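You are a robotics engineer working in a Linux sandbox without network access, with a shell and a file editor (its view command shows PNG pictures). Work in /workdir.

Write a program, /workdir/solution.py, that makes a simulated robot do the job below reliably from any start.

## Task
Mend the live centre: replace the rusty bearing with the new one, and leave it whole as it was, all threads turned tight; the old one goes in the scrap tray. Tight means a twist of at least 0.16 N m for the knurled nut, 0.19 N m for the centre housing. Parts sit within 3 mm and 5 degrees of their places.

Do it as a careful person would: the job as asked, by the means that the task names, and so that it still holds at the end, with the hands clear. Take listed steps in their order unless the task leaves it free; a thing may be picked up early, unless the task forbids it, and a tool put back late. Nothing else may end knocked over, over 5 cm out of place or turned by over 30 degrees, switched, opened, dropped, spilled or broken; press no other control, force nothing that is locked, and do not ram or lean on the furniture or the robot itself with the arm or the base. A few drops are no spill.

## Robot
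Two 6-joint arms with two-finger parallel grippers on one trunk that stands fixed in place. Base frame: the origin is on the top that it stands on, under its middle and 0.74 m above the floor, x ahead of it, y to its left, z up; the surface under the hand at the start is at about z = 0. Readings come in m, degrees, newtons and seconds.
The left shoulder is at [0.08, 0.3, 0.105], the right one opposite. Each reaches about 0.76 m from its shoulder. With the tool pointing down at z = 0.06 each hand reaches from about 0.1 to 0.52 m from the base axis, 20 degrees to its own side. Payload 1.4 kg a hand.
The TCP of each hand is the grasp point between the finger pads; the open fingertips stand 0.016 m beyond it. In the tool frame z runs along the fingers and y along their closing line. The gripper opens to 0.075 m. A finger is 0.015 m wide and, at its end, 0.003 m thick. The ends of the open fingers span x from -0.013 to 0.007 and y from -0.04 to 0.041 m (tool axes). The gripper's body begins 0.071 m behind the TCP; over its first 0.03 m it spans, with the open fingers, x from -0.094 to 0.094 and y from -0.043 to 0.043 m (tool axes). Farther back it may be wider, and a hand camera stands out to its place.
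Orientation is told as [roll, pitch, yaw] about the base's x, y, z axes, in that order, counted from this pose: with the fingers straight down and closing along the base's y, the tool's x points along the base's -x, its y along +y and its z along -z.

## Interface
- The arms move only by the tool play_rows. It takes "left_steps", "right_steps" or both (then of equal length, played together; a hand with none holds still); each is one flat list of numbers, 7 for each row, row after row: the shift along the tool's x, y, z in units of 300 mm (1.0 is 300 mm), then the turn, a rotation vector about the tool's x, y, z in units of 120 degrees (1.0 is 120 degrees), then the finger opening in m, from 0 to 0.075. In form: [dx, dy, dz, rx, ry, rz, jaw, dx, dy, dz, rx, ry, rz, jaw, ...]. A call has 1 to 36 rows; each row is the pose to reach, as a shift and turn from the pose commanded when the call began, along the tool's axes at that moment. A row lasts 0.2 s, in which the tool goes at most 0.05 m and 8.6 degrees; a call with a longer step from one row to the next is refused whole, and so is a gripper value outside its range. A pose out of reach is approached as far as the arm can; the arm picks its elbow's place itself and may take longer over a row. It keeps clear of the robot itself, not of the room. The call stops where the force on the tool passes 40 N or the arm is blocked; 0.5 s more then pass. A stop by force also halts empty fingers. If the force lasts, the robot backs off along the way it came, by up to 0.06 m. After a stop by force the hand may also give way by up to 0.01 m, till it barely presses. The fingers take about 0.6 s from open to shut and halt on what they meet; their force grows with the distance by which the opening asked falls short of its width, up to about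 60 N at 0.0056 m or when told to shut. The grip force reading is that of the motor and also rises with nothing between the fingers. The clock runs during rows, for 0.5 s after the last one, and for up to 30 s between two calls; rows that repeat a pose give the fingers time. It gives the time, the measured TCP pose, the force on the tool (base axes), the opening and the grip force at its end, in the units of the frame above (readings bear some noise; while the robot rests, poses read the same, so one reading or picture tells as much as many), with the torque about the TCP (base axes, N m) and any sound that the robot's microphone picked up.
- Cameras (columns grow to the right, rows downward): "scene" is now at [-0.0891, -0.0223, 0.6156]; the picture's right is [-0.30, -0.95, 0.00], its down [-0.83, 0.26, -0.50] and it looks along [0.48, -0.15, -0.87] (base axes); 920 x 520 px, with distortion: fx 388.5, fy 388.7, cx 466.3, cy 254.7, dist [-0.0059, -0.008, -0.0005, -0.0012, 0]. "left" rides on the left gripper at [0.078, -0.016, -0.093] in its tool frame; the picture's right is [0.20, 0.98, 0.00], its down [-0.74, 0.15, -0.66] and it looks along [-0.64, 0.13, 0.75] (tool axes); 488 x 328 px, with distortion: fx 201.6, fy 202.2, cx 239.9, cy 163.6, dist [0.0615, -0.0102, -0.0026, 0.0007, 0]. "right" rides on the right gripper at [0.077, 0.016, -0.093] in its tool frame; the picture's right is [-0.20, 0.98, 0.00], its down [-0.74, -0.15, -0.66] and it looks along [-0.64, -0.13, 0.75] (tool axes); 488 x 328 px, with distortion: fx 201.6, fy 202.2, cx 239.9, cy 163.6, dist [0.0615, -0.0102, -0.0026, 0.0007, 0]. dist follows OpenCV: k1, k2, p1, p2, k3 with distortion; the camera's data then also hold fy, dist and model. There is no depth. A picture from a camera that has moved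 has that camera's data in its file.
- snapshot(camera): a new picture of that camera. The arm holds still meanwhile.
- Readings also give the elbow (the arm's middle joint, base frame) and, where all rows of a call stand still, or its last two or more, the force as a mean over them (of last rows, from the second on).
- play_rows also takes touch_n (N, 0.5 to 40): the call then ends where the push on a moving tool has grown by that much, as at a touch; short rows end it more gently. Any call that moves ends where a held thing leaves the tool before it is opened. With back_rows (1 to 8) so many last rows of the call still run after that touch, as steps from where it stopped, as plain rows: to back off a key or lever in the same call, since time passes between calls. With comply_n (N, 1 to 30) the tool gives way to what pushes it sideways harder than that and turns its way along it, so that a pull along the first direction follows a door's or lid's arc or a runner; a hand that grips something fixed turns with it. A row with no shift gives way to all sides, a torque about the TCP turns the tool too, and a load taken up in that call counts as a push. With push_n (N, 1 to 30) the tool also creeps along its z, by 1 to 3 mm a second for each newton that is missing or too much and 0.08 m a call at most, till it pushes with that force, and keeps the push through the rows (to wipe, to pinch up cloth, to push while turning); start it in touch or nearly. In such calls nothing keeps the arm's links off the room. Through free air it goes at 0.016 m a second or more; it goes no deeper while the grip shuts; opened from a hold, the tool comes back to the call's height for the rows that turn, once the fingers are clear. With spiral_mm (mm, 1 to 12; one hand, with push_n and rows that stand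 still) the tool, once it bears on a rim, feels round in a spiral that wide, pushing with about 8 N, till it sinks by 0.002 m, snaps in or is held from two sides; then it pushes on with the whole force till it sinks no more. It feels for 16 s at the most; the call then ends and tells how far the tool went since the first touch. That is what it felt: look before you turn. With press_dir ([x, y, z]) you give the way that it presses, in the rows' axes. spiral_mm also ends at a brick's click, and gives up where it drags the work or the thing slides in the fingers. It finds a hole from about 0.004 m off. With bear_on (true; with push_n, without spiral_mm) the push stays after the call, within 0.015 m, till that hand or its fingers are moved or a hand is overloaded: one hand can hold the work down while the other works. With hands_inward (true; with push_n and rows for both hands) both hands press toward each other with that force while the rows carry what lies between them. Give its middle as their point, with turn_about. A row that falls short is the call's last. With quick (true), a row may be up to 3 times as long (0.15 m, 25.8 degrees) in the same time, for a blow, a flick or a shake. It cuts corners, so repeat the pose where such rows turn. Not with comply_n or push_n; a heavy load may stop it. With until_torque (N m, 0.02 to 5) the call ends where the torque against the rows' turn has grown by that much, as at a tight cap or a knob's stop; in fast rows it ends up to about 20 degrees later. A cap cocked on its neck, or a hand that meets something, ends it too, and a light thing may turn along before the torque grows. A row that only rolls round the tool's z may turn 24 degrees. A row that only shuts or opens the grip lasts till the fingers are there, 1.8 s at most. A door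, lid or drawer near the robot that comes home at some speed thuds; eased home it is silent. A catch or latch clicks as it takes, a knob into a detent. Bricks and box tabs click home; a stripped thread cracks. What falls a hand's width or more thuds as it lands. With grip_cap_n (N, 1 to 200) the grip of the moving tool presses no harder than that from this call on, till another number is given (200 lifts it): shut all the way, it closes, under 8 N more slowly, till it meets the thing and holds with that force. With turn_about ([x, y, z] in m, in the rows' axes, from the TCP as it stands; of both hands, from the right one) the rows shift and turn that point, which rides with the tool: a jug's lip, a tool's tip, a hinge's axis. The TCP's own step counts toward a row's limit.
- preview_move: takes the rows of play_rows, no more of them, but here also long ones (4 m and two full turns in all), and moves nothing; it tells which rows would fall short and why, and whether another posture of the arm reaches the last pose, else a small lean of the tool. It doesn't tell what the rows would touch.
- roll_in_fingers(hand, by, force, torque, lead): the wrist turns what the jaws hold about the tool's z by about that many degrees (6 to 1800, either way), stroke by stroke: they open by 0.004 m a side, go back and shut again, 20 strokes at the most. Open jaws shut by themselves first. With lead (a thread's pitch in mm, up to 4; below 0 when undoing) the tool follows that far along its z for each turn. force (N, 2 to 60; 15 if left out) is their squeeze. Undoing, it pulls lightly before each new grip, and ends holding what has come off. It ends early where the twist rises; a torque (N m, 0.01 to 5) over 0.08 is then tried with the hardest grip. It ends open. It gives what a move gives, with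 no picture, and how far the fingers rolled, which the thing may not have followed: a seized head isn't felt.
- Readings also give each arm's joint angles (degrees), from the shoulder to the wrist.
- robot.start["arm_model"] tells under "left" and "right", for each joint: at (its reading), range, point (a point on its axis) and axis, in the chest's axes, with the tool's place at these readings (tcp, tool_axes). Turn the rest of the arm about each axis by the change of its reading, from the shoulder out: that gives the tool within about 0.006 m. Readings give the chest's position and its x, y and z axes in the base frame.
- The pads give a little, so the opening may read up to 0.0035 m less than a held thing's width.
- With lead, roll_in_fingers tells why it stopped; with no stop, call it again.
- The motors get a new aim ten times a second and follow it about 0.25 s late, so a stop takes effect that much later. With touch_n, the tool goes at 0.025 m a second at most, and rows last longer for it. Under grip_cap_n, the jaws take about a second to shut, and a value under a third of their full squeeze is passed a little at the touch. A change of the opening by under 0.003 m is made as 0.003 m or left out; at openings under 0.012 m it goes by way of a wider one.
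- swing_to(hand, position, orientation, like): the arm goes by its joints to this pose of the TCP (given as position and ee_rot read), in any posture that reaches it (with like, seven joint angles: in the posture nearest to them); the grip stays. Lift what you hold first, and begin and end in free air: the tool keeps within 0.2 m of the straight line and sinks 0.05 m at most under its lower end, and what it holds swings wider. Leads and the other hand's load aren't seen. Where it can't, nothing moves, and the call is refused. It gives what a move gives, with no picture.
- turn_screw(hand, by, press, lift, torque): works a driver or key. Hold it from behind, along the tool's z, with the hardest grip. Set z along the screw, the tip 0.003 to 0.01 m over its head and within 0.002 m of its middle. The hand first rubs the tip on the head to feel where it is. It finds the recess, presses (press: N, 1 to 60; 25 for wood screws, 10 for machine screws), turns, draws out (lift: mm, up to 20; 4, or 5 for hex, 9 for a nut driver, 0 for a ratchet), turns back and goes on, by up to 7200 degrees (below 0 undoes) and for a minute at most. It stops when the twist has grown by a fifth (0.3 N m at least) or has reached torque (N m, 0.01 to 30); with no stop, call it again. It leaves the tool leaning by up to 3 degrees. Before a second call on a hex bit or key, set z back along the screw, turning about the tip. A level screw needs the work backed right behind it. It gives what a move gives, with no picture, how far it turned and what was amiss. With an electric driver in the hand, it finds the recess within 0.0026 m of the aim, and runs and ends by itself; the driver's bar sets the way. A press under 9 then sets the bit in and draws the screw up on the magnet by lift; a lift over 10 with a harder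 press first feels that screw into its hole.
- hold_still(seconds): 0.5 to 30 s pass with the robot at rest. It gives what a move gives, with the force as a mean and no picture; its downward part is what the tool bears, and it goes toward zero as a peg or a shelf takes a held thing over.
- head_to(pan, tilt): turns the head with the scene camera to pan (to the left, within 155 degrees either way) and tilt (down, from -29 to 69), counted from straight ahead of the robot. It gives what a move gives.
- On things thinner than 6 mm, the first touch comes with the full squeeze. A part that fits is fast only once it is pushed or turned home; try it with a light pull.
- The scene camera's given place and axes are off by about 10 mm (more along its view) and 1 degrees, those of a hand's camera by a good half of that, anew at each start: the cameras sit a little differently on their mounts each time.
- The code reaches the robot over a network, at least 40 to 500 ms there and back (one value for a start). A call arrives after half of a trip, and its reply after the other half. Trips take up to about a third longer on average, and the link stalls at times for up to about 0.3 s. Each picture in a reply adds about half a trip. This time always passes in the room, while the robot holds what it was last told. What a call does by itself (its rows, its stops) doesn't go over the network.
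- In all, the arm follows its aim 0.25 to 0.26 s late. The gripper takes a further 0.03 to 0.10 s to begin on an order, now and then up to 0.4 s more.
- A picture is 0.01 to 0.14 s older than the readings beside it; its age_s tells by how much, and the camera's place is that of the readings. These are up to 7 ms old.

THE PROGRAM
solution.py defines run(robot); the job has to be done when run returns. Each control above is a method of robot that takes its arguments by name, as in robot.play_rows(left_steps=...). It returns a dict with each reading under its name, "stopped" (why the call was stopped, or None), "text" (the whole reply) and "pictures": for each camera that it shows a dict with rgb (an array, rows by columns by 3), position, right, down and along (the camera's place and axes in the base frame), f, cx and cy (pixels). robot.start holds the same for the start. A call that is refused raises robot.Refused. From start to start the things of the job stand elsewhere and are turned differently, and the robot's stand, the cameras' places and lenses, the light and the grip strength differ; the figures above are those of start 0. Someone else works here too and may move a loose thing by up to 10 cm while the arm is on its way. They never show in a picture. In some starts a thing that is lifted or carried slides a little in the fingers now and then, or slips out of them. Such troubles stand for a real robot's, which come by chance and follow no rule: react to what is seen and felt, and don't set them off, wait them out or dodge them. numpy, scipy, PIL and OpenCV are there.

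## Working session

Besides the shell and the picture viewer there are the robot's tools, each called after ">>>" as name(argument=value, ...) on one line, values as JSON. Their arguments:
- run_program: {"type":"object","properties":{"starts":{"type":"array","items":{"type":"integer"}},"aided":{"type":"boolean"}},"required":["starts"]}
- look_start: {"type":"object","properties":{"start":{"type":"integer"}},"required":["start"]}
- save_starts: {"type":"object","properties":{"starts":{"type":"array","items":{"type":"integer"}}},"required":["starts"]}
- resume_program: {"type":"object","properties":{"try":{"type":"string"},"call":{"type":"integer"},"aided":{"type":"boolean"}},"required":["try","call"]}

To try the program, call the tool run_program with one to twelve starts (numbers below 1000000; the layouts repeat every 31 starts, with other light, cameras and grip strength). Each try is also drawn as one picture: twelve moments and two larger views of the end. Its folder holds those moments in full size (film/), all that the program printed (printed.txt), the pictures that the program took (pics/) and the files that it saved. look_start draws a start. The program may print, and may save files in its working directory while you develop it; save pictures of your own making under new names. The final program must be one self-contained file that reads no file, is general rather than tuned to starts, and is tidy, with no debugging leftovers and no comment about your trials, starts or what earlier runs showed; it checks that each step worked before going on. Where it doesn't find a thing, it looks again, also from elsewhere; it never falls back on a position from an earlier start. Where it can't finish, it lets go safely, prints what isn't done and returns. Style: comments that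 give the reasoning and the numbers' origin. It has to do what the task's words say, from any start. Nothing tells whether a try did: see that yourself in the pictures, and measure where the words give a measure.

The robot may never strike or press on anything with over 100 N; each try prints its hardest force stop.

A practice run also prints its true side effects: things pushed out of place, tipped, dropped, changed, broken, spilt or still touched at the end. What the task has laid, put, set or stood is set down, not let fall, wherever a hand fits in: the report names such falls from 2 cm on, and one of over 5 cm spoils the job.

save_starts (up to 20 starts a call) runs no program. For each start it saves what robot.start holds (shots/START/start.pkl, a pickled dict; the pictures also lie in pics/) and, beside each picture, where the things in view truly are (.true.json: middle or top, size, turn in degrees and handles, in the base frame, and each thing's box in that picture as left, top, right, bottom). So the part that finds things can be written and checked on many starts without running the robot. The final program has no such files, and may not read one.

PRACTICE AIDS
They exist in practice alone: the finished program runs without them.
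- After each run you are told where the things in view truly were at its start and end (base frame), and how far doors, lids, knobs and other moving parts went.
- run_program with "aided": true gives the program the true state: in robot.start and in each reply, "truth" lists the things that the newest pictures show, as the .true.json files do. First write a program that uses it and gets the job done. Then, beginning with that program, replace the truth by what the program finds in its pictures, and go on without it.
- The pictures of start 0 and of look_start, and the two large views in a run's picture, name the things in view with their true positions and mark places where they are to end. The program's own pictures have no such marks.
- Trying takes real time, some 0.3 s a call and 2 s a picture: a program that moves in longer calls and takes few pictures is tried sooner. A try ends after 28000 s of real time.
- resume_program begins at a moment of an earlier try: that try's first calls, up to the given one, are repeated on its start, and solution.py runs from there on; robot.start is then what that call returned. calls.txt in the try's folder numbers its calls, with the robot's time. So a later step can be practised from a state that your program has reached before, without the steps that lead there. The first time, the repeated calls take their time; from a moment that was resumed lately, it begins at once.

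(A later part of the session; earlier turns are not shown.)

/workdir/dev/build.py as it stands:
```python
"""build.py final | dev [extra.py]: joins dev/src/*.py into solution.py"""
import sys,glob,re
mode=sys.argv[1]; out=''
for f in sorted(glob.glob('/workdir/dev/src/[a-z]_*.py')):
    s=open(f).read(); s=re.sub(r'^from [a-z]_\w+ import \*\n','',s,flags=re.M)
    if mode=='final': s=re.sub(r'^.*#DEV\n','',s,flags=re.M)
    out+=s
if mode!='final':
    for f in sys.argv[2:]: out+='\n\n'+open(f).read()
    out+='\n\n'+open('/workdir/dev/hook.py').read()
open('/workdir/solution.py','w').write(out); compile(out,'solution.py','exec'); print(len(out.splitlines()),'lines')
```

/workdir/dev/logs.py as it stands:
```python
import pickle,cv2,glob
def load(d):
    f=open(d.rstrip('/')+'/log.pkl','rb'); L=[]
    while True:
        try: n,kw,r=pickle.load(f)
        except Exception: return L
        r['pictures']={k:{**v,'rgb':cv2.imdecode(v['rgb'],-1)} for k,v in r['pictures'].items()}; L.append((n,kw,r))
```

```bash
cd /workdir; cat dev/src/g_job.py
```

```text
from f_bench import *


# ---------------------------------------------------------------- the job

RING_GRIP, HARD_GRIP = 20, 200              # N; 200 lifts the cap
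HOUSING_TILT = 35                           # only tilted so far can the hand lift it over the nut
SHANK_HOLD = 0.119                          # the TCP over the housing's rim, when carrying it
# The pads' friction is about 0.38, so a grip of F slips at a twist of 0.76 F r.  The twist reads
# up to 0.1 N m too high from the wrist's friction; a reading of TIGHT is thus 0.25 N m or more.
SLIP_TWIST, AT_SEAT, TIGHT = 0.40, 0.26, 0.35


class Job(Bench):

    def mend(self):
        self.map_table()
        self.calibrate(self.arm)
        for part in (self.housing, self.nut, *self.rings):
            self.carry(part, self.park)
        self.carry(self.rusty, self.scrap)
        for part in (self.new, *self.rings[::-1], self.nut, self.housing):
            self.carry(part, self.mount)
        self.stow(*self.arms)

    def calibrate(self, arm):
        """The first look at the fixture is from beside it, as the hand may still be 2 cm off."""
        foot, ahead = self.on_axis(PLATE_TOP), np.array([-0.065, 0, 0.175])
        for yaws in (np.arange(-90, 91, 10), np.arange(30, 111, 10), np.arange(-110, -29, 10)):
            try:
                self.go(arm, placing(foot, ahead, *self.stance(arm, [foot], ahead, tilts=(10, 0, 20, 30), yaws=yaws, give=15)), rest=1)
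                return self.sight_fixture(arm)
            except Trouble as trouble:
                print(f"Looking again: {trouble}.")
        raise Trouble("the hand camera does not find the fixture")

    def carry(self, part, put):
        """Takes a part from wherever it is and puts it; after any mishap it starts from what it finds."""
        for _ in range(12):
            say(f"=== {part.name}: {put.__name__}")  #DEV
            arm = self.scrapper() if put == self.scrap else self.arm
            try:
                if put == self.mount and part.mounted:
                    return self.tighten(part) if part.turns else None
                if arm.held is part:
                    put(arm, part)
                    if put != self.mount:
                        return
                elif self.other(arm).held is part:
                    self.park(self.other(arm), part, arm)
                elif part.mounted:
                    self.take_off(part)
                elif part is self.housing:
                    self.take_up_housing()
                else:
                    self.take_up(part, arm)
            except Trouble as trouble:
                print(f"{part.name.capitalize()}: {trouble}; trying again.")
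                self.recover()
        raise Trouble(f"the {part.name} would not go where it belongs")

    def reaches(self, arm, point, without):
        """Whether a nearly upright hand can work at this point of the table."""
        points = point + np.outer([0.002, 0.04], UP)
        return stances(arm, points, TIPS_POINT, self.blocks(arm, without), tilts=TILTS[:5])[2]

    def scrapper(self):
        if self.tray is None:
            return self.arm
        return max((self.arm, self.helper), key=lambda arm: min(self.reaches(arm, self.tray[:3] + 0.07 * UP, ["tray"]), 0.02))

    def recover(self):
        """Draws the hands up and out of the work, and notes where a lost part may be."""
        for arm in (a for a in self.arms if a not in self.stowed):
            here, lost = arm.pose, arm.held if arm.held and not arm.has(arm.held) else None
            over_shaft = norm(here[:2] - self.fixture[:2]) < 0.03
            if lost:
                arm.held, lost.spot = None, here[:3] * [1, 1, 0]
            if not arm.held and arm.jaw < 0.045:
                arm.grip(0.055, load=0)
            clear = 0.265 if arm.held is self.housing else 0.235 if self.housing.mounted or lost is self.housing else 0.16
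            arm.line(np.r_[here[:2], max(here[2], clear if over_shaft else 0.06), here[3:]], rest=1)
            if lost and over_shaft:
                self.go(arm, self.over_shaft(lost), rest=1)
                z = self.sight_mounted(lost, self.sight_fixture(arm), lost.seat + lost.turns * PITCH)
                if z is not None:
                    lost.mounted, lost.turned, lost.spot = True, lost.turns, None

    # -- on the table

    def take_up(self, part, wanted):
        """Takes a ring with the wanted arm, or with the other if that gets at it much better."""
        for _ in range(4):
            if part.spot is None:
                self.search(lambda view: self.spy(part, view), part.name, self.fixture)
            arm = max((wanted, self.other(wanted)), key=lambda arm: min(self.reaches(arm, part.spot, [part]), 0.004))
            if arm.doubt.max() > 4:         # it has not been used yet
                self.calibrate(arm)
            yaw, tilt = self.stance(arm, part.spot + np.outer([0.002, 0.03], UP), TIPS_POINT, [part], tilts=TILTS)
            self.go(arm, placing(part.spot + 0.03 * UP, TIPS_POINT, yaw, tilt), jaw=part.width + 0.018, rest=1)
            if self.sight_loose(arm, part):
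                break
        else:
            raise Trouble("it is not where it seemed to be")
        # The fingertips go down onto the table, so that they take the ring by its whole height.
        low = placing(part.spot, TIPS_POINT, yaw, tilt)
        arm.settle(moved(low, 0.008 * UP), within=0.002)
        if arm.touch_down(low) > 0.007:
            raise Trouble("a finger came down on something")
        self.take(arm, part, np.r_[part.spot[:2], apply(arm.tool, TIPS_POINT[None])[0, 2] - 0.0005])
        arm.line(moved(arm.pose, 0.03 * UP))
        self.check_hold(arm)

    def sight_loose(self, arm, part):
        """Finds a part under the hand; tells whether it is near enough to take from here."""
        view, expected = self.look(arm), part.spot
        seen = match(view, part.shape(), standing(view), [*expected, 0], [0.007, 0.007, 0.005, 1], gap=3, tries=1000)
        say("  loose", part.name, seen, "off", (seen.values[:3] - expected) * 1000, tint_of(view, part.shape(), standing(view)(seen.values)))  #DEV
        if seen.merit > SURE:
            part.spot = seen.values[:3]
            return norm(part.spot - expected) < 0.012
        self.search(lambda view: self.spy(part, view), part.name, expected)
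        return False

    def take_up_housing(self):
        arm, part = self.arm, self.housing
        for _ in range(4):
            yaw, tilt = self.stance(arm, part.spot + np.outer([SHANK_HOLD, SHANK_HOLD + 0.06], UP), TCP, [part], tilts=(HOUSING_TILT,))
            self.go(arm, placing(part.spot + (part.height + 0.035) * UP, TCP, yaw, 15), jaw=0.06, rest=1)
            if self.sight_loose(arm, part):
                break
        else:
            raise Trouble("it is not where it seemed to be")
        for _ in range(2):
            arm.settle(placing(part.spot + SHANK_HOLD * UP, TCP, yaw, tilt), within=0.0015)
            if not self.sight_loose(arm, part):
                raise Trouble("it is not between the fingers")
            if norm(arm.pose[:2] - part.spot[:2]) < 0.0025:
                break
        self.take(arm, part, part.spot)
        arm.line(moved(arm.pose, 0.04 * UP), step=0.012, load=part.weight, rest=1)
        self.check_hold(arm)

    def take(self, arm, part, at):
        """Shuts the fingers on a part that stands at that place."""
        arm.grip(0.0, grip_cap_n=HARD_GRIP if part is self.housing else RING_GRIP)
        if not arm.has(part):
            raise Trouble(f"the fingers shut to {arm.opening * 1000:.0f} mm, which is not its width")
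        arm.grasp = inverse(arm.tool) @ frame(at, about(2, arm.pose[3]))
        arm.grasp[1, 3] = 0                 # the fingers centre it
        arm.held, part.spot, part.mounted = part, None, False

    def park(self, arm, part, taker=None):
        """Puts a part on the table, where the taker (if it is the other arm) can get at it too."""
        for _ in range(4):
            if part is self.housing:
                spot, tilts = self.housing_spot(arm, level_tilt(arm)), (level_tilt(arm),)
            else:
                spot, tilts = self.ring_spots({arm, taker or arm})[0], (level_tilt(arm), *TILTS)
            yaw, tilt = self.stance(arm, spot + np.outer([0.002, 0.05], UP), arm.grasp[:3, 3], tilts=tilts)
            self.go(arm, placing(spot + 0.03 * UP, arm.grasp[:3, 3], yaw, tilt), rest=1)
            view = self.look(arm)
            self.sight_held(arm, view)
            if part is self.housing:
                tilt = level_tilt(arm)
                break
            pixels = view.project(spot + np.r_[circle(0.008, 0, 8), circle(0.018, 0, 16)])
            say("  bare", view.sample(view.layers[..., 3], pixels).mean())  #DEV
            if view.sample(view.layers[..., 3], pixels).mean() > 0.5:
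                break
            self.free = self.free[norm(self.free - spot) > 0.05]        # something has been put there
        self.set_down(arm, part, spot, yaw, tilt)

    def scrap(self, arm, part):
        for _ in range(4):
            if self.tray is None:
                self.search(self.spy_tray, "scrap tray", self.fixture)
            floor = self.tray[:3] + TRAY_FLOOR * UP
            yaw, tilt = self.stance(arm, floor + np.outer([0.005, 0.11], UP), arm.grasp[:3, 3], ["tray"], tilts=(level_tilt(arm), *TILTS))
            self.go(arm, placing(floor + 0.11 * UP, arm.grasp[:3, 3], yaw, tilt), rest=1)
            expected, view = self.tray, self.look(arm)
            if not self.spy_tray(view):
                self.search(self.spy_tray, "scrap tray", expected)
            elif norm(self.tray[:2] - expected[:2]) < 0.02:
                return self.set_down(arm, part, self.tray[:3] + TRAY_FLOOR * UP, yaw, tilt)
        raise Trouble("the tray is not where it seemed to be")

    def set_down(self, arm, part, spot, yaw, tilt):
        askew = part.radius * abs(sind(tilt - level_tilt(arm)))
        low = placing(spot + askew * UP, arm.grasp[:3, 3], yaw, tilt)
        if arm.pose[2] - low[2] > 0.04 or part is self.housing:
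            arm.line(moved(low, 0.012 * UP), rest=1)
        over = arm.touch_down(low, 0.022)
        self.check_hold(arm)
        if over > 0.012:
            raise Trouble("it came down on something")
        part.spot = (arm.tool @ arm.grasp)[:3, 3] - askew * UP
        self.let_go(arm, part.height + 0.035 - SHANK_HOLD if part is self.housing else 0.035)

    def let_go(self, arm, rise):
        part, arm.held = arm.held, None
        arm.grip(part.width + (0.035 if part is self.housing else 0.014), load=0)
        arm.line(moved(arm.pose, rise * UP))

    # -- on the shaft

    def over_shaft(self, part):
        """The pose from which the fingers go straight down round a part on the shaft."""
        arm = self.arm
        if part is self.housing:
            heights = part.seat + SHANK_HOLD + np.array([0, 0.1])
            yaw, _ = self.stance(arm, [self.on_axis(z) for z in heights], TCP, ["shaft"], tilts=(HOUSING_TILT,))
            return np.r_[self.on_axis(0.237), yaw, 15]
        yaw, tilt = self.stance(arm, [self.on_axis(part.seat), self.on_axis(0.135)], TIPS_POINT, ["shaft"], give=5)
        return placing(self.on_axis(0.142), TIPS_POINT, yaw, tilt)

    def take_off(self, part):
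        arm, above = self.arm, self.over_shaft(part)
        self.go(arm, above, jaw=0.06 if part is self.housing else 0.05)
        raise_by = 0.0
        for _ in range(6):
            if part.turned < part.turns:
                self.unscrew(part)
            at = self.on_axis(part.seat + part.turned * PITCH)
            if part is self.housing:
                hold = placing(at + SHANK_HOLD * UP, TCP, above[3], HOUSING_TILT)
            else:                           # the tips stay just clear of the ring below, which may be wider
                hold = placing(at + (0.0025 + raise_by) * UP, TIPS_POINT, *above[3:])
            arm.line(hold, jaw=max(arm.jaw, 0.05), rest=1)
            if part is not self.housing:
                self.sight_mounted(part, self.sight_fixture(arm), at[2])
            arm.settle(hold)
            try:
                self.take(arm, part, at)
            except Trouble:                 # too wide is the ring below, too narrow the bare shaft
                raise_by += 0.002 if arm.opening > part.width else -0.002
                arm.grip(0.05)
                continue
            # A thread catches again at the least turn forward, so it is turned back as it is lifted.
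            lifted = moved(hold, 0.009 * UP, yaw=15 if part.turns else 0)
            arm.line(lifted, step=0.003, load=part.weight, rest=1)
            self.check_hold(arm)
            if lifted[2] - arm.pose[2] < 0.005:
                break
            arm.held, part.mounted, part.turned = None, True, max(part.turns - 0.5, 0)
            arm.grip(0.05, load=0)
        else:
            raise Trouble("it does not come off")
        arm.line(placing(self.on_axis(SHAFT_TOP + 0.014), arm.grasp[:3, 3], *lifted[3:]), step=0.015)
        self.check_hold(arm)

    def mount(self, arm, part):
        top = SHAFT_TOP + 0.001             # the nut stands a little over the shaft
        seat = part.seat + part.turns * PITCH
        # Where it strikes the shaft's end, the next tries go round about what the camera says.
        for aside in [np.zeros(3)] * 2 + list(circle(0.004 if part is self.housing else 0.002, 0, 5)):
            for _ in range(3):
                tilt = level_tilt(arm) if abs(level_tilt(arm)) > 2 else 0
                try:
                    yaw, tilt = self.stance(arm, [self.on_axis(seat), self.on_axis(top + 0.008)], arm.grasp[:3, 3], ["shaft"], tilts=(tilt,), give=4)
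                except Trouble:             # it sits too askew in the fingers: take it afresh
                    return self.park(arm, part)
                above = placing(self.on_axis(top + 0.01), arm.grasp[:3, 3], yaw, tilt)
                if norm(arm.pose[:2] - self.fixture[:2]) > 0.03:
                    self.go(arm, moved(above, 0.004 * UP), rest=1)
                else:
                    arm.line(above, rest=2)
                self.check_hold(arm)
                # With the housing in hand the camera looks over the fixture.
                self.sight_held(arm, self.look(arm) if part is self.housing else self.sight_fixture(arm))
                if norm((arm.tool @ arm.grasp)[:2, 3] - self.fixture[:2]) < 0.004 and abs(level_tilt(arm) - tilt) < 3:
                    break

            def at(z):
                return placing(self.on_axis(z) + aside, arm.grasp[:3, 3], yaw, tilt)

            arm.settle(at(top + 0.005), within=0.0008)
            check_held(arm)  #DEV
            # Short stages keep the push small if it jams: the arm gives about 1 mm for each newton.
            for z in np.arange(top - 0.01, seat + 0.004, -0.022):
                arm.line(at(z), step=0.008, rest=1)
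                self.check_hold(arm)
                say(f"  stage {z:.3f} residual {(arm.pose-at(z))[:3]*1000}")  #DEV
                if arm.pose[2] - at(z)[2] > 0.005:
                    break
            else:
                over = arm.touch_down(at(seat), 0.012)
                self.check_hold(arm)
                if over < 0.005 and (part is not self.nut or self.start_thread(arm, at(seat + over))):
                    break
            print(f"The {part.name} did not go on; trying again.")
            arm.line(moved(at(top + 0.01), yaw=10 if part.turns else 0), step=0.012)
            self.check_hold(arm)
        else:
            raise Trouble("it does not go on the shaft")
        part.mounted, part.turned = True, part.turns
        if part.turns:
            arm.held = None
            arm.grip(part.width + 0.016, load=0)
        else:
            self.let_go(arm, SHAFT_TOP + 0.016 + TIP - arm.pose[2])
            self.sight_mounted(part, self.sight_fixture(arm), seat)  #DEV

    def start_thread(self, arm, seated):
        """Turns the nut forward under a light push; if it has caught, a light pull does not lift it."""
        arm.line(moved(seated, -0.003 * UP, yaw=-45))
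        low = arm.pose
        arm.line(moved(low, 0.007 * UP), rest=1)
        self.check_hold(arm)
        say(f"  pull: rose {(arm.pose[2]-low[2])*1000:.1f}")  #DEV
        return arm.pose[2] - low[2] < 0.004

    # -- threads

    def hold_height(self, part):
        """The TCP's height for turning: low on the housing's shank, on nearly all of the nut."""
        return part.seat + np.clip(part.turned, 0, part.turns) * PITCH + (0.114 if part is self.housing else 0.003 + TIP)

    def swing(self, part):
        """The widest clear range of yaw for turning a part, and the tilt for it."""
        arm, yaws, best = self.arm, np.arange(-125, 126, 5), (0, 0, 0, 0)
        heights = self.hold_height(part) + PITCH * (np.array([[0], [part.turns + 1]]) - part.turned)
        for tilt in (0, 8, 16, 24) if part is self.housing else (0,):
            poses = stack(*self.fixture[:2], heights, arm.bearing_to(self.fixture) + yaws, tilt)
            clear = (clearance(arm, poses, self.blocks(arm, ["shaft"]), give=0.5) > 0.008).all(0)
            for run in np.split(np.arange(len(yaws)), np.flatnonzero(np.diff(clear)) + 1):
                if clear[run[0]]:
                    best = max(best, (yaws[run[-1]] - yaws[run[0]] - 2 * tilt, yaws[run[0]], yaws[run[-1]], tilt))
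        say("  swing", best)  #DEV
        if best[0] < 20:
            raise Trouble("the hand has no room to turn it")
        return best[1:]

    def stroke(self, part, first, last, tilt, grip):
        """Opens, winds to the first yaw, grips and turns to the last; gives the twist at the end."""
        arm, bearing = self.arm, self.arm.bearing_to(self.fixture)

        def rows(a, b):
            n = int(norm((b - a)[3:]) / 23 + norm((b - a)[:3]) / 0.02) + 1
            return a + np.r_[np.arange(1, n), n - 0.25, n][:, None] / n * (b - a)

        here, start = arm.pose, np.r_[self.on_axis(self.hold_height(part)), bearing + first, tilt]
        here[3] = bearing + wrap(here[3] - bearing)
        turns = (last - first - 5 * np.sign(last - first)) / 360       # 5 degrees go in play and wind-up
        part.turned += turns
        back, forth = rows(here, start), rows(start, np.r_[self.on_axis(self.hold_height(part)), bearing + last, tilt])
        done = arm.follow(np.r_[back, forth], jaw=[part.width + 0.016] * len(back) + [0.0] * len(forth), rest=1, grip_cap_n=grip)
        say(f"  stroke turned {part.turned:.2f} twist {arm.twist} lag {arm.aim - arm.q}")  #DEV
        if not done or not arm.has(part):
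            part.turned -= turns
            raise Trouble("the fingers lost it in turning")
        return arm.twist

    def unscrew(self, part):
        arm = self.arm
        arm.line(np.r_[self.on_axis(self.hold_height(part)), arm.pose[3], self.swing(part)[2]], rest=1)
        self.sight_mounted(part, self.sight_fixture(arm), part.seat + part.turned * PITCH)
        low, high, tilt = self.swing(part)
        slips = 0
        while part.turned < part.turns + 0.2:
            before = part.turned
            if self.stroke(part, low, high, tilt, HARD_GRIP) > TIGHT:    # the fingers slid round it
                part.turned, slips = before, slips + 1
                if slips > 3:
                    raise Trouble("it does not come loose")
        part.turned = part.turns
        arm.grip(part.width + 0.02)
        arm.line(np.r_[arm.pose[:3], arm.bearing_to(self.fixture) + (low + high) / 2, tilt])

    def tighten(self, part):
        """Runs a part down with a grip that slips at a safe twist, until that twist is reached."""
        arm, (low, high, tilt) = self.arm, self.swing(part)
        grip = SLIP_TWIST / (0.38 * part.width) + 3     # the grip comes out 3 N under its cap
        while self.stroke(part, high, low, tilt, grip) < AT_SEAT:
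            if part.turned < -2:
                part.turned = part.turns
                raise Trouble("it turns without getting tight")
        part.turned = 0
        for _ in range(4):
            twist = self.stroke(part, (low + high) / 2 + 25, (low + high) / 2 - 25, tilt, grip)
            if twist > TIGHT:
                break
            grip *= 1.2 if twist > AT_SEAT else 1
        else:
            raise Trouble("it does not get tight")
        part.turned = 0
        arm.follow([arm.pose], jaw=part.width + 0.025, rest=1)
        self.sight_mounted(part, self.sight_fixture(arm), part.seat)
        arm.line(np.r_[self.on_axis(0.237 if part is self.housing else 0.158), arm.pose[3:]])
        print(f"The {part.name} is tight: the wrist read {twist:.2f} N m.")

    def give_up(self, trouble):
        print(f"Not done: {trouble}.")
        for step in (self.recover, lambda: [self.park(arm, arm.held) for arm in self.arms if arm.held], lambda: self.stow(*self.arms)):
            try:
                step()
            except Trouble as further:
                print(f"In letting go: {further}.")


def run(robot):
    job = Job(robot)
    try:
        job.mend()
        print("The live centre is mended.")
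    except Trouble as trouble:
        job.give_up(trouble)
```

```bash
cd /workdir; cat dev/dry.py | head -150; time python3 dev/dry.py 4 8 7 26 28; python3 dev/build.py dev; wc solution.py
```

```text
"""Kinematic dry run of the whole job: python3 dev/dry.py [-v] starts..."""
import sys,glob,pickle,json,time,builtins,traceback; sys.path[:0]=['/workdir/dev','/workdir/dev/src']
from logs import load
V='-v' in sys.argv; 
builtins.say=(lambda *a:print(*a)) if V else (lambda *a:None); builtins.keep_view=lambda *a:None; builtins.tint_of=lambda *a:''; builtins.check_held=lambda a:None
import g_job,b_arm
from g_job import *
np.set_printoptions(precision=3,suppress=True,linewidth=200)
class Robot:
    class Refused(Exception): pass
    def __init__(s,k):
        d=sorted(glob.glob(f'/workdir/runs/017_start{k}')+glob.glob(f'/workdir/runs/019_start{k}')+glob.glob(f'/workdir/runs/020_start{k}')+glob.glob(f'/workdir/runs/02[3-9]_start{k}'))
        for x in d[::-1]:
            L=load(x); P=[l[2] for l in L if l[0]=='snapshot' and 'scene' in l[2]['pictures']]
            if P: break
        s.start=L[0][2]; s.pic=P[0]; s.k=k
    def head_to(s,**k): pass
    def snapshot(s,**k): return s.pic
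class FV:
    layers=np.ones((2,2,4))
    def project(s,p): return p
    def sample(s,im,p): return np.ones(len(p))
J=[None]; S={}
def follow(arm,poses,jaw=None,rest=0,load=None,**o):
    job=J[0]; poses=np.array(poses); q=arm.joints(poses); n=len(q)
    dense=np.vstack([np.linspace(a,b,5)[1:] for a,b in zip([arm.q,*q],q)])
    near=[p for p in job.parts if p.spot is not None and norm(poses[:,:2]-p.spot[:2]).min()<0.01]
    w=near+(['shaft'] if norm(poses[:,:2]-job.fixture[:2]).max()<0.04 else [])+(['tray'] if job.tray is not None and norm(poses[:,:2]-job.tray[:2]).max()<0.03 else [])
    bl=job.blocks(arm,w); c,r=body(arm,dense); D=distances(c,bl)-r[:,None]; k=np.unravel_index(D.argmin(),D.shape)
    sc=self_clearance(arm,dense).min(); lim=np.minimum(dense-arm.chain.limits[0],arm.chain.limits[1]-dense).min(0)
    who=[f.name for f in traceback.extract_stack() if f.filename.endswith(('g_job.py','f_bench.py'))][2:] or ['stow']
    S['rows']+=n+rest+4; S['calls']+=1
    if D.min()<0.006 or sc<0.001 or lim.min()<1.5: S['warn'].append(f"{S['step']} {'/'.join(who)} room {D.min()*1000:.0f} (start {D[0].min()*1000:.0f}) ball {k[1]} block {k[2]} self {sc*1000:.0f} lim j{lim.argmin()+1} {lim.min():.1f}")
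    if job.housing.spot is not None and job.housing not in w: S['hous']=min(S['hous'],(distances(c,job.housing.blocks(job.housing.spot))-r[:,None]).min())
    arm.q=q[-1]; arm.aim=arm.q; arm.way=np.zeros(6); arm.miss=np.zeros(6)
    if jaw is not None: arm.jaw=float(np.ravel(jaw)[-1])
    if load is not None: arm.load=load
    return True
Arm.follow=follow; Arm.has=lambda s,p:s.jaw==0
def touch(s,pose,beyond=0): s.line(pose,step=0.008,rest=1); return 0.0
Arm.touch_down=touch
class Dry(Job):
    def look(s,arm): S['looks']+=1; return FV()
    def sight_fixture(s,arm): arm.doubt=np.eye(6)*.1; return s.look(arm)
    def sight_held(s,*a): return True
    def sight_mounted(s,part,view,z): return z
    def sight_loose(s,arm,part): s.look(arm); return True
    def spy_tray(s,view): return True if isinstance(view,FV) else Job.spy_tray(s,view)
    def map_table(s):
        Job.map_table(s)
        if s.robot.k==0: s.tray=np.array([0.15,-0.49,0,92])
    def start_thread(s,*a): return True
    def stroke(s,part,first,last,*a):
        s.arm.twist=0.4 if last<first and part.turned+(last-first)/360<0 else 0.05
        return Job.stroke(s,part,first,last,*a)
    def swing(s,part):
        r=Job.swing(s,part); S['swing'][part.name[:3]]=tuple(map(int,r)); return r
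    def carry(s,part,put):
        S['step']=f'{part.name}:{put.__name__}'; return Job.carry(s,part,put)
    def recover(s): raise RuntimeError('recover')
    def set_down(s,arm,part,spot,*a):
        S['spots'].append((part.name[:3],arm.side[0],*(spot[:2]*1000).round().astype(int).tolist())); Job.set_down(s,arm,part,spot,*a)
if __name__=='__main__':
  for k in [int(a) for a in sys.argv[1:] if a!='-v'] or range(31):
    S.update(rows=0,calls=0,looks=0,warn=[],step='',swing={},hous=9,spots=[]); t=time.time()
    job=J[0]=Dry(Robot(k)); g_job.print=(lambda *a: print('   ',*a) if 'is tight' not in a[0] else None)
    try: job.mend(); res='ok'
    except Exception as e: res=f"FAIL {S['step']} {e} "+' '.join(f'{f.name}:{f.lineno}' for f in traceback.extract_tb((e.__context__ or e).__traceback__))
    print(k,job.arm and job.arm.side,res,f"t~{S['rows']*0.2:.0f} calls {S['calls']} looks {S['looks']} cpu {time.time()-t:.0f} swing {S['swing']} hous {S['hous']*1000:.0f} {[x for x in S['spots'] if x[0] in('cen','new','rus')]}")
    if V: print(S['spots'])
    for w in S['warn'][:(99 if V else 4)]: print('      ',w)
4 right ok t~515 calls 225 looks 43 cpu 8 swing {'cen': (-85, 85, 0), 'knu': (-125, 125, 0)} hous 20 [('cen', 'r', 210, -435), ('rus', 'r', 451, -382)]
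8 left ok t~524 calls 232 looks 46 cpu 8 swing {'cen': (-125, 125, 0), 'knu': (-125, 125, 0)} hous 56 [('cen', 'l', 210, 360), ('rus', 'l', 180, -90), ('rus', 'r', 202, -240)]
7 right ok t~514 calls 226 looks 43 cpu 8 swing {'cen': (-80, 80, 0), 'knu': (-125, 125, 0)} hous 29 [('cen', 'r', 210, -435), ('rus', 'r', 453, -384)]
       new bearing:mount take_up room 5 (start 14) ball 0 block 4 self 13 lim j4 26.2
       new bearing:mount take_up room 2 (start 5) ball 2 block 5 self 13 lim j3 27.8
       new bearing:mount take_up/take room 2 (start 2) ball 2 block 5 self 13 lim j3 27.8
       new bearing:mount take_up room 4 (start 4) ball 0 block 4 self 13 lim j4 25.5
26 left ok t~529 calls 232 looks 46 cpu 8 swing {'cen': (-125, 125, 0), 'knu': (-125, 125, 0)} hous 20 [('cen', 'l', 420, 300), ('rus', 'l', 255, -60), ('rus', 'r', 201, -240)]
28 left ok t~530 calls 232 looks 46 cpu 10 swing {'cen': (-125, 125, 0), 'knu': (-125, 125, 0)} hous 26 [('cen', 'l', 285, 405), ('rus', 'l', 90, 90), ('rus', 'r', 201, -241)]
1583 lines
 1583  9756 82252 solution.py
real	0m43.252s
user	0m39.871s
sys	0m4.837s
```

>>> run_program(starts=[2,18], aided=true)

```text
start 2: the program ran to its end; ended at 79 s after 32 calls; force stops 0; side effects: none; picture: runs/023_start2/film.png
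truly, at the start (base frame, m): new bearing middle [0.187, 0.076, 0.006], turned 82.0 degrees; centre housing middle [0.19, -0.11, 0.124], turned -90.0 degrees; scrap top [0.2, -0.44, 0.004], turned -88.0 degrees; scrap tray middle [0.2, -0.44, 0.013], turned -88.0 degrees; leaflet middle [0.391, -0.203, 0.133], turned -94.0 degrees
truly, at the end (base frame, m): new bearing middle [0.187, 0.076, 0.006], turned 82.0 degrees; centre housing middle [0.19, -0.11, 0.129], turned 167.0 degrees; scrap top [0.2, -0.44, 0.004], turned -88.0 degrees; leaflet middle [0.391, -0.203, 0.133], turned -94.0 degrees
Centre housing: the centre housing slipped out; trying again.
Not done: the fixture does not show in the hand camera.

start 18: the program crashed; ended at 408 s after 186 calls; force stops 0; side effects: none; picture: runs/023_start18/film.png
truly, at the start (base frame, m): new bearing middle [0.125, 0.155, 0.006], turned 41.0 degrees; centre housing middle [0.19, -0.06, 0.124], turned -90.0 degrees; scrap tray middle [0.2, -0.39, 0.013], turned -88.0 degrees; leaflet middle [0.363, 0.042, 0.133], turned -92.0 degrees
truly, at the end (base frame, m): new bearing middle [0.125, 0.155, 0.006], turned 41.0 degrees; brass sleeve middle [0.292, -0.23, 0.007], turned 165.0 degrees; thrust race middle [0.106, 0.033, 0.006], turned -73.0 degrees; red bearing middle [0.081, -0.148, 0.005], turned -131.0 degrees; knurled nut middle [0.177, 0.056, 0.006], turned 78.0 degrees; centre housing middle [0.454, -0.339, 0.078], turned 155.0 degrees; rusty bearing middle [0.197, -0.392, 0.01], turned 143.0 degrees; scrap top [0.2, -0.39, 0.004], turned -88.0 degrees; leaflet middle [0.363, 0.042, 0.133], turned -92.0 degrees
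New bearing: the arm was stopped on its way; trying again.
New bearing: the arm was stopped on its way; trying again.
New bearing: the arm was stopped on its way; trying again.
New bearing: the arm was stopped on its way; trying again.
New bearing: the arm was stopped on its way; trying again.
New bearing: the arm was stopped on its way; trying again.
Traceback (most recent call last):
  File "solution.py", line 1581, in run
    try: _run(Logged(robot))
         ~~~~^^^^^^^^^^^^^^^
  File "solution.py", line 1514, in run
    job.mend()
    ~~~~~~~~^^
  File "solution.py", line 1133, in mend
    self.carry(part, self.mount)
    ~~~~~~~~~~^^^^^^^^^^^^^^^^^^
  File "solution.py", line 1166, in carry
    self.take_up(part, arm)
    ~~~~~~~~~~~~^^^^^^^^^^^
  File "solution.py", line 1210, in take_up
    self.go(arm, placing(part.spot + 0.03 * UP, TIPS_POINT, yaw, tilt), jaw=part.width + 0.018, rest=1)
    ~~~~~~~^^^^^^^^^^^^^^^^^^^^^^^^^^^^^^^^^^^^^^^^^^^^^^^^^^^^^^^^^^^^^^^^^^^^^^^^^^^^^^^^^^^^^^^^^^^^
  File "solution.py", line 879, in go
    self.travel(arm, pose, **options)
    ~~~~~~~~~~~^^^^^^^^^^^^^^^^^^^^^^
  File "solution.py", line 883, in travel
    arm.follow(route(arm, pose, self.blocks(arm), 0.6 if heavy else 1.0, heavy), **options)
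    ~~~~~~~~~~^^^^^^^^^^^^^^^^^^^^^^^^^^^^^^^^^^^^^^^^^^^^^^^^^^^^^^^^^^^^^^^^^^^^^^^^^^^^^
  File "solution.py", line 269, in follow
    done = self.play(*map(np.array, zip(*rows[1:], *rows[-1:] * rest)), **options)
  File "solution.py", line 234, in play
    self.anchor()
    ~~~~~~~~~~~^^
  File "solution.py", line 246, in anchor
    self.read(self.robot.swing_to(hand=self.side, position=M[:3, 3].tolist(),
              ~~~~~~~~~~~~~~~~~~~^^^^^^^^^^^^^^^^^^^^^^^^^^^^^^^^^^^^^^^^^^^^
  File "solution.py", line 1561, in call
    try: r=getattr(s.robot,name)(**kw)
           ~~~~~~~~~~~~~~~~~~~~~^^^^^^
Refused: it found no way there; nothing moved
```

```bash
cd /workdir; cut -c1-260 runs/023_start2/out.txt; ls runs/023_start2/views
```

```text
  fingers left [0.97: o0.97 c0.96 t1.00] [-0.0002, -0.0024, -0.005, 0.0038, -0.0018, 0.0026]
  fingers right [0.98: o0.98 c0.97 t1.00] [-0.0006, 0.0022, -0.0047, 0.0075, -0.0028, -0.0013]
  feet [0.98: o0.98 c0.99 t1.00] [0.0022, 0.0004, 0.0309, 0.0104, 0.0158, 0.0081]
  fixture [1.00: o1.00 c0.99 t0.96] [0.1903, -0.1099, -0.0002, 0.1659] 
  leaflet [0.98: o0.98 c0.98 t0.81] [0.3718, -0.2023, 0.0016, -94.4194]
    #1 t=1.9 swing l n=0 p=[395.8, 291.4, 117.7] e=[-1.3, 0.7, 0.3] F=[-0.2, -0.2, 0.0] Tz=0.0 o=0.075 g=0.1 
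        T new bearing [0.187, 0.076, 0.006] tilt 0 z [0.0, 0.011]
        T centre housing [0.19, -0.11, 0.124] tilt 0 z [0.046, 0.202]
        T scrap tray [0.2, -0.44, 0.013] tilt 0 z [0.0, 0.025]
        T leaflet [0.391, -0.203, 0.133] tilt 0 z [0.0, 0.265]
    #2 t=4.7 play_ l n=9 p=[273.3, 296.4, 415.4] e=[0.5, -66.1, -1.9] F=[0.4, -2.1, -1.5] Tz=0.07 o=0.04 g=0.0 
    #3 t=5.6 swing r n=0 p=[237.8, -461.6, 124.8] e=[0.3, -0.1, -1.4] F=[0.1, -0.6, 0.9] Tz=-0.02 o=0.075 g=0.0 
    #4 t=8.4 play_ r n=10 p=[273.5, -299.0, 413.1] e=[0.0, -65.9, 0.4] F=[-0.8, -1.2, 0.1] Tz=0.06 o=0.04 g=0.1 
    #5 t=9.6 head_ r n=0 p=[273.7, -299.7, 413.4] e=[0.1, -66.0, 0.0] F=[0.1, -0.3, -0.3] Tz=0.03 o=0.04 g=0.0 
    #6 snapshot scene
  feet [1.00: o1.00 c0.99 t1.00] [0.0031, -0.0011, 0.0304, 0.0082, 0.0144, 0.0075]
  fixture [1.00: o1.00 c1.00 t0.96] [0.1902, -0.1101, -0.0005, 0.2342] 
  leaflet [0.98: o0.98 c0.94 t0.79] [0.3717, -0.2024, 0.0012, -94.3983]
  tray [0.90: o0.90 c0.84 t0.90] [0.2004, -0.4407, -0.0045, 92.331]
  spy new bearing [0.92: o0.92 c0.96 t0.94] [0.1866, 0.0759, 0.0002, -0.0] tint [ 0.01 -0.67 -0.11]
  stance yaw_rel 0 tilt 10 room 31
    #7 t=13.5 play_ r n=8 p=[138.1, -188.0, 170.2] e=[-0.6, -9.6, 55.6] F=[1.6, -0.6, 1.1] Tz=0.05 o=0.04 g=0.2 
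    #8 snapshot right
  fixture [0.94: o0.94 c0.99 t0.85] [1.0364, -0.0369, -0.7453, 1.0699, -0.3307, 0.36] shift [-4.39  0.02  3.21  0.74 -0.29]
=== centre housing: park
  stance yaw_rel 0 tilt 35 room 53
    #9 t=15.8 play_ r n=5 p=[197.9, -108.2, 229.8] e=[-0.5, -16.4, 53.9] F=[-1.0, -2.0, -3.0] Tz=-0.04 o=0.06 g=0.1 
  swing (np.int64(250), np.int64(-125), np.int64(125), 0)
    #10 t=17.6 play_ r n=6 p=[196.1, -113.0, 155.5] e=[-0.2, -0.1, 54.0] F=[-1.3, -0.2, 1.2] Tz=-0.06 o=0.06 g=0.0 
    #11 snapshot right
  fixture [1.00: o1.00 c1.00 t0.76] [0.7118, -0.182, 0.0239, 0.1413, -0.3236, -0.0101] shift [ 1.85 -0.16 -2.96  0.05  0.3 ]
  mounted centre housing [0.67: o0.67 c0.76 t0.75] [0.19, -0.1107, 0.047, 0.0] tint [-0.97 -0.07 -0.03]
  swing (np.int64(230), np.int64(-115), np.int64(115), 0)
    #12 t=23.2 play_ r n=22 p=[197.0, -114.1, 163.3] e=[-0.4, 1.5, 168.3] F=[2.3, 0.7, 2.3] Tz=-0.09 o=0.0227 g=58.7 
  stroke turned 0.62 twist 0.09 lag [-0.18 -0.6   0.82  1.31 -1.89 -2.22]
    #13 t=29.6 play_ r n=27 p=[197.1, -114.2, 164.3] e=[0.0, 1.2, 168.8] F=[1.2, 1.3, 2.1] Tz=-0.11 o=0.0228 g=59.0 
        T centre housing [0.19, -0.11, 0.126] tilt 0 z [0.048, 0.204]
  stroke turned 1.25 twist 0.11 lag [ 0.03 -0.9   1.17  0.89 -0.01 -1.52]
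    #14 t=36.0 play_ r n=27 p=[196.8, -114.0, 165.1] e=[-0.2, 1.4, 168.5] F=[1.4, 0.9, 1.2] Tz=-0.08 o=0.0228 g=59.5 
  stroke turned 1.88 twist 0.08 lag [-0.19 -0.7   0.9   1.18 -0.19 -2.03]
    #15 t=42.4 play_ r n=27 p=[197.1, -114.0, 165.5] e=[-0.1, 1.3, 168.5] F=[1.1, 0.8, 1.9] Tz=-0.07 o=0.0228 g=58.6 
        T centre housing [0.19, -0.11, 0.128] tilt 0 z [0.05, 0.206]
  stroke turned 2.50 twist 0.07 lag [-0.07 -0.84  0.92  1.14 -0.1  -1.91]
    #16 t=48.8 play_ r n=27 p=[196.3, -113.4, 167.5] e=[-0.4, 1.4, 168.7] F=[0.2, 1.3, 3.9] Tz=-0.07 o=0.0226 g=58.8 
  stroke turned 3.12 twist 0.07 lag [-0.31 -0.61  0.97  1.21 -0.06 -1.94]
    #17 t=55.6 play_ r n=27 p=[195.6, -113.9, 167.8] e=[-0.1, 1.0, 169.0] F=[0.6, 2.0, 3.3] Tz=-0.06 o=0.0226 g=58.1 
  stroke turned 3.75 twist 0.06 lag [-0.23 -0.78  1.19  0.77  0.2  -1.53]
    #18 t=57.0 play_ r n=3 p=[195.3, -114.1, 167.7] e=[-0.5, 1.1, 169.3] F=[0.4, 1.6, 0.1] Tz=-0.04 o=0.0416 g=0.1 
    #19 t=59.8 play_ r n=11 p=[196.0, -113.2, 166.8] e=[-0.5, 0.0, 55.7] F=[-2.0, -2.6, -2.2] Tz=0.04 o=0.0416 g=0.1 
    #20 t=61.7 play_ r n=6 p=[193.4, -112.8, 171.5] e=[-0.4, -35.0, 55.0] F=[1.8, 0.6, 2.3] Tz=0.04 o=0.0496 g=0.1 
    #21 t=62.9 play_ r n=3 p=[193.6, -112.0, 168.6] e=[-0.5, -34.8, 54.9] F=[-0.1, 0.3, 2.0] Tz=0.03 o=0.0496 g=0.0 
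    #22 t=64.1 play_ r n=3 p=[194.0, -113.0, 171.9] e=[-0.1, -35.6, 54.8] F=[-0.4, 1.2, -0.2] Tz=-0.04 o=0.0496 g=0.2 
    #23 t=65.3 play_ r n=3 p=[194.1, -111.8, 169.0] e=[-0.5, -34.8, 54.9] F=[-0.8, -1.4, -1.2] Tz=0.07 o=0.0496 g=0.0 
    #24 t=66.7 play_ r n=3 p=[194.2, -111.4, 168.8] e=[-0.1, -34.7, 54.5] F=[-1.4, -1.6, -0.5] Tz=0.04 o=0.0223 g=58.7 
    #25 t=68.5 play_ r n=6 p=[195.1, -109.2, 178.8] e=[-0.2, -34.8, 69.6] F=[-1.8, -1.2, -8.0] Tz=-0.01 o=0.0223 g=58.9 
        T centre housing [0.191, -0.107, 0.138] tilt 0 z [0.06, 0.216]
    #26 t=70.9 play_ r n=7 p=[205.2, -98.4, 278.6] e=[-3.1, -41.1, 71.7] F=[1.1, -0.1, -0.6] Tz=0.01 o=0.0 g=45.3 ['stopped in row 7 (right hand): the held thing left the tool; the commanded pose is now the measured one']
        T centre housing [0.19, -0.11, 0.129] tilt 0 z [0.051, 0.207]
PRINT Centre housing: the centre housing slipped out; trying again.
    #27 t=72.5 play_ r n=3 p=[205.6, -97.2, 277.5] e=[0.0, -40.6, 69.8] F=[-2.1, 0.3, -3.0] Tz=-0.07 o=0.0553 g=0.1 
    #28 t=73.6 play_ r n=2 p=[204.7, -98.3, 279.1] e=[-0.1, -41.1, 69.8] F=[0.2, 0.0, 1.6] Tz=-0.02 o=0.0553 g=0.1 
  stance yaw_rel -5 tilt 35 room 11
    #29 t=75.4 play_ r n=5 p=[193.6, -111.0, 236.1] e=[0.0, -17.3, 50.2] F=[-0.1, -0.8, 0.9] Tz=0.02 o=0.0553 g=0.1 
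    #30 snapshot right
  fixture NOT SEEN [0.68: o0.68 c0.68 t0.78] [0.7698, -0.3024, 0.0799, 0.1099, -0.5813, -0.0297]
  fixture NOT SEEN [0.68: o0.68 c0.68 t0.77] [0.7881, -0.4368, 0.1055, 0.1404, -0.638, -0.1973]
PRINT Not done: the fixture does not show in the hand camera.
    #31 t=76.7 play_ r n=2 p=[193.4, -110.5, 236.1] e=[-0.2, -17.5, 50.0] F=[1.8, 2.6, 3.0] Tz=0.04 o=0.0553 g=0.0 
    #32 t=79.1 play_ r n=8 p=[270.5, -247.3, 411.9] e=[-0.2, -65.1, 14.1] F=[-0.8, 2.3, -2.0] Tz=-0.06 o=0.0403 g=0.1 
END sim 79.1 calls 32 real 117 cpu 4
v000_head.jpg
v006_head.jpg
v008_right.jpg
v011_right.jpg
v030_right.jpg
```

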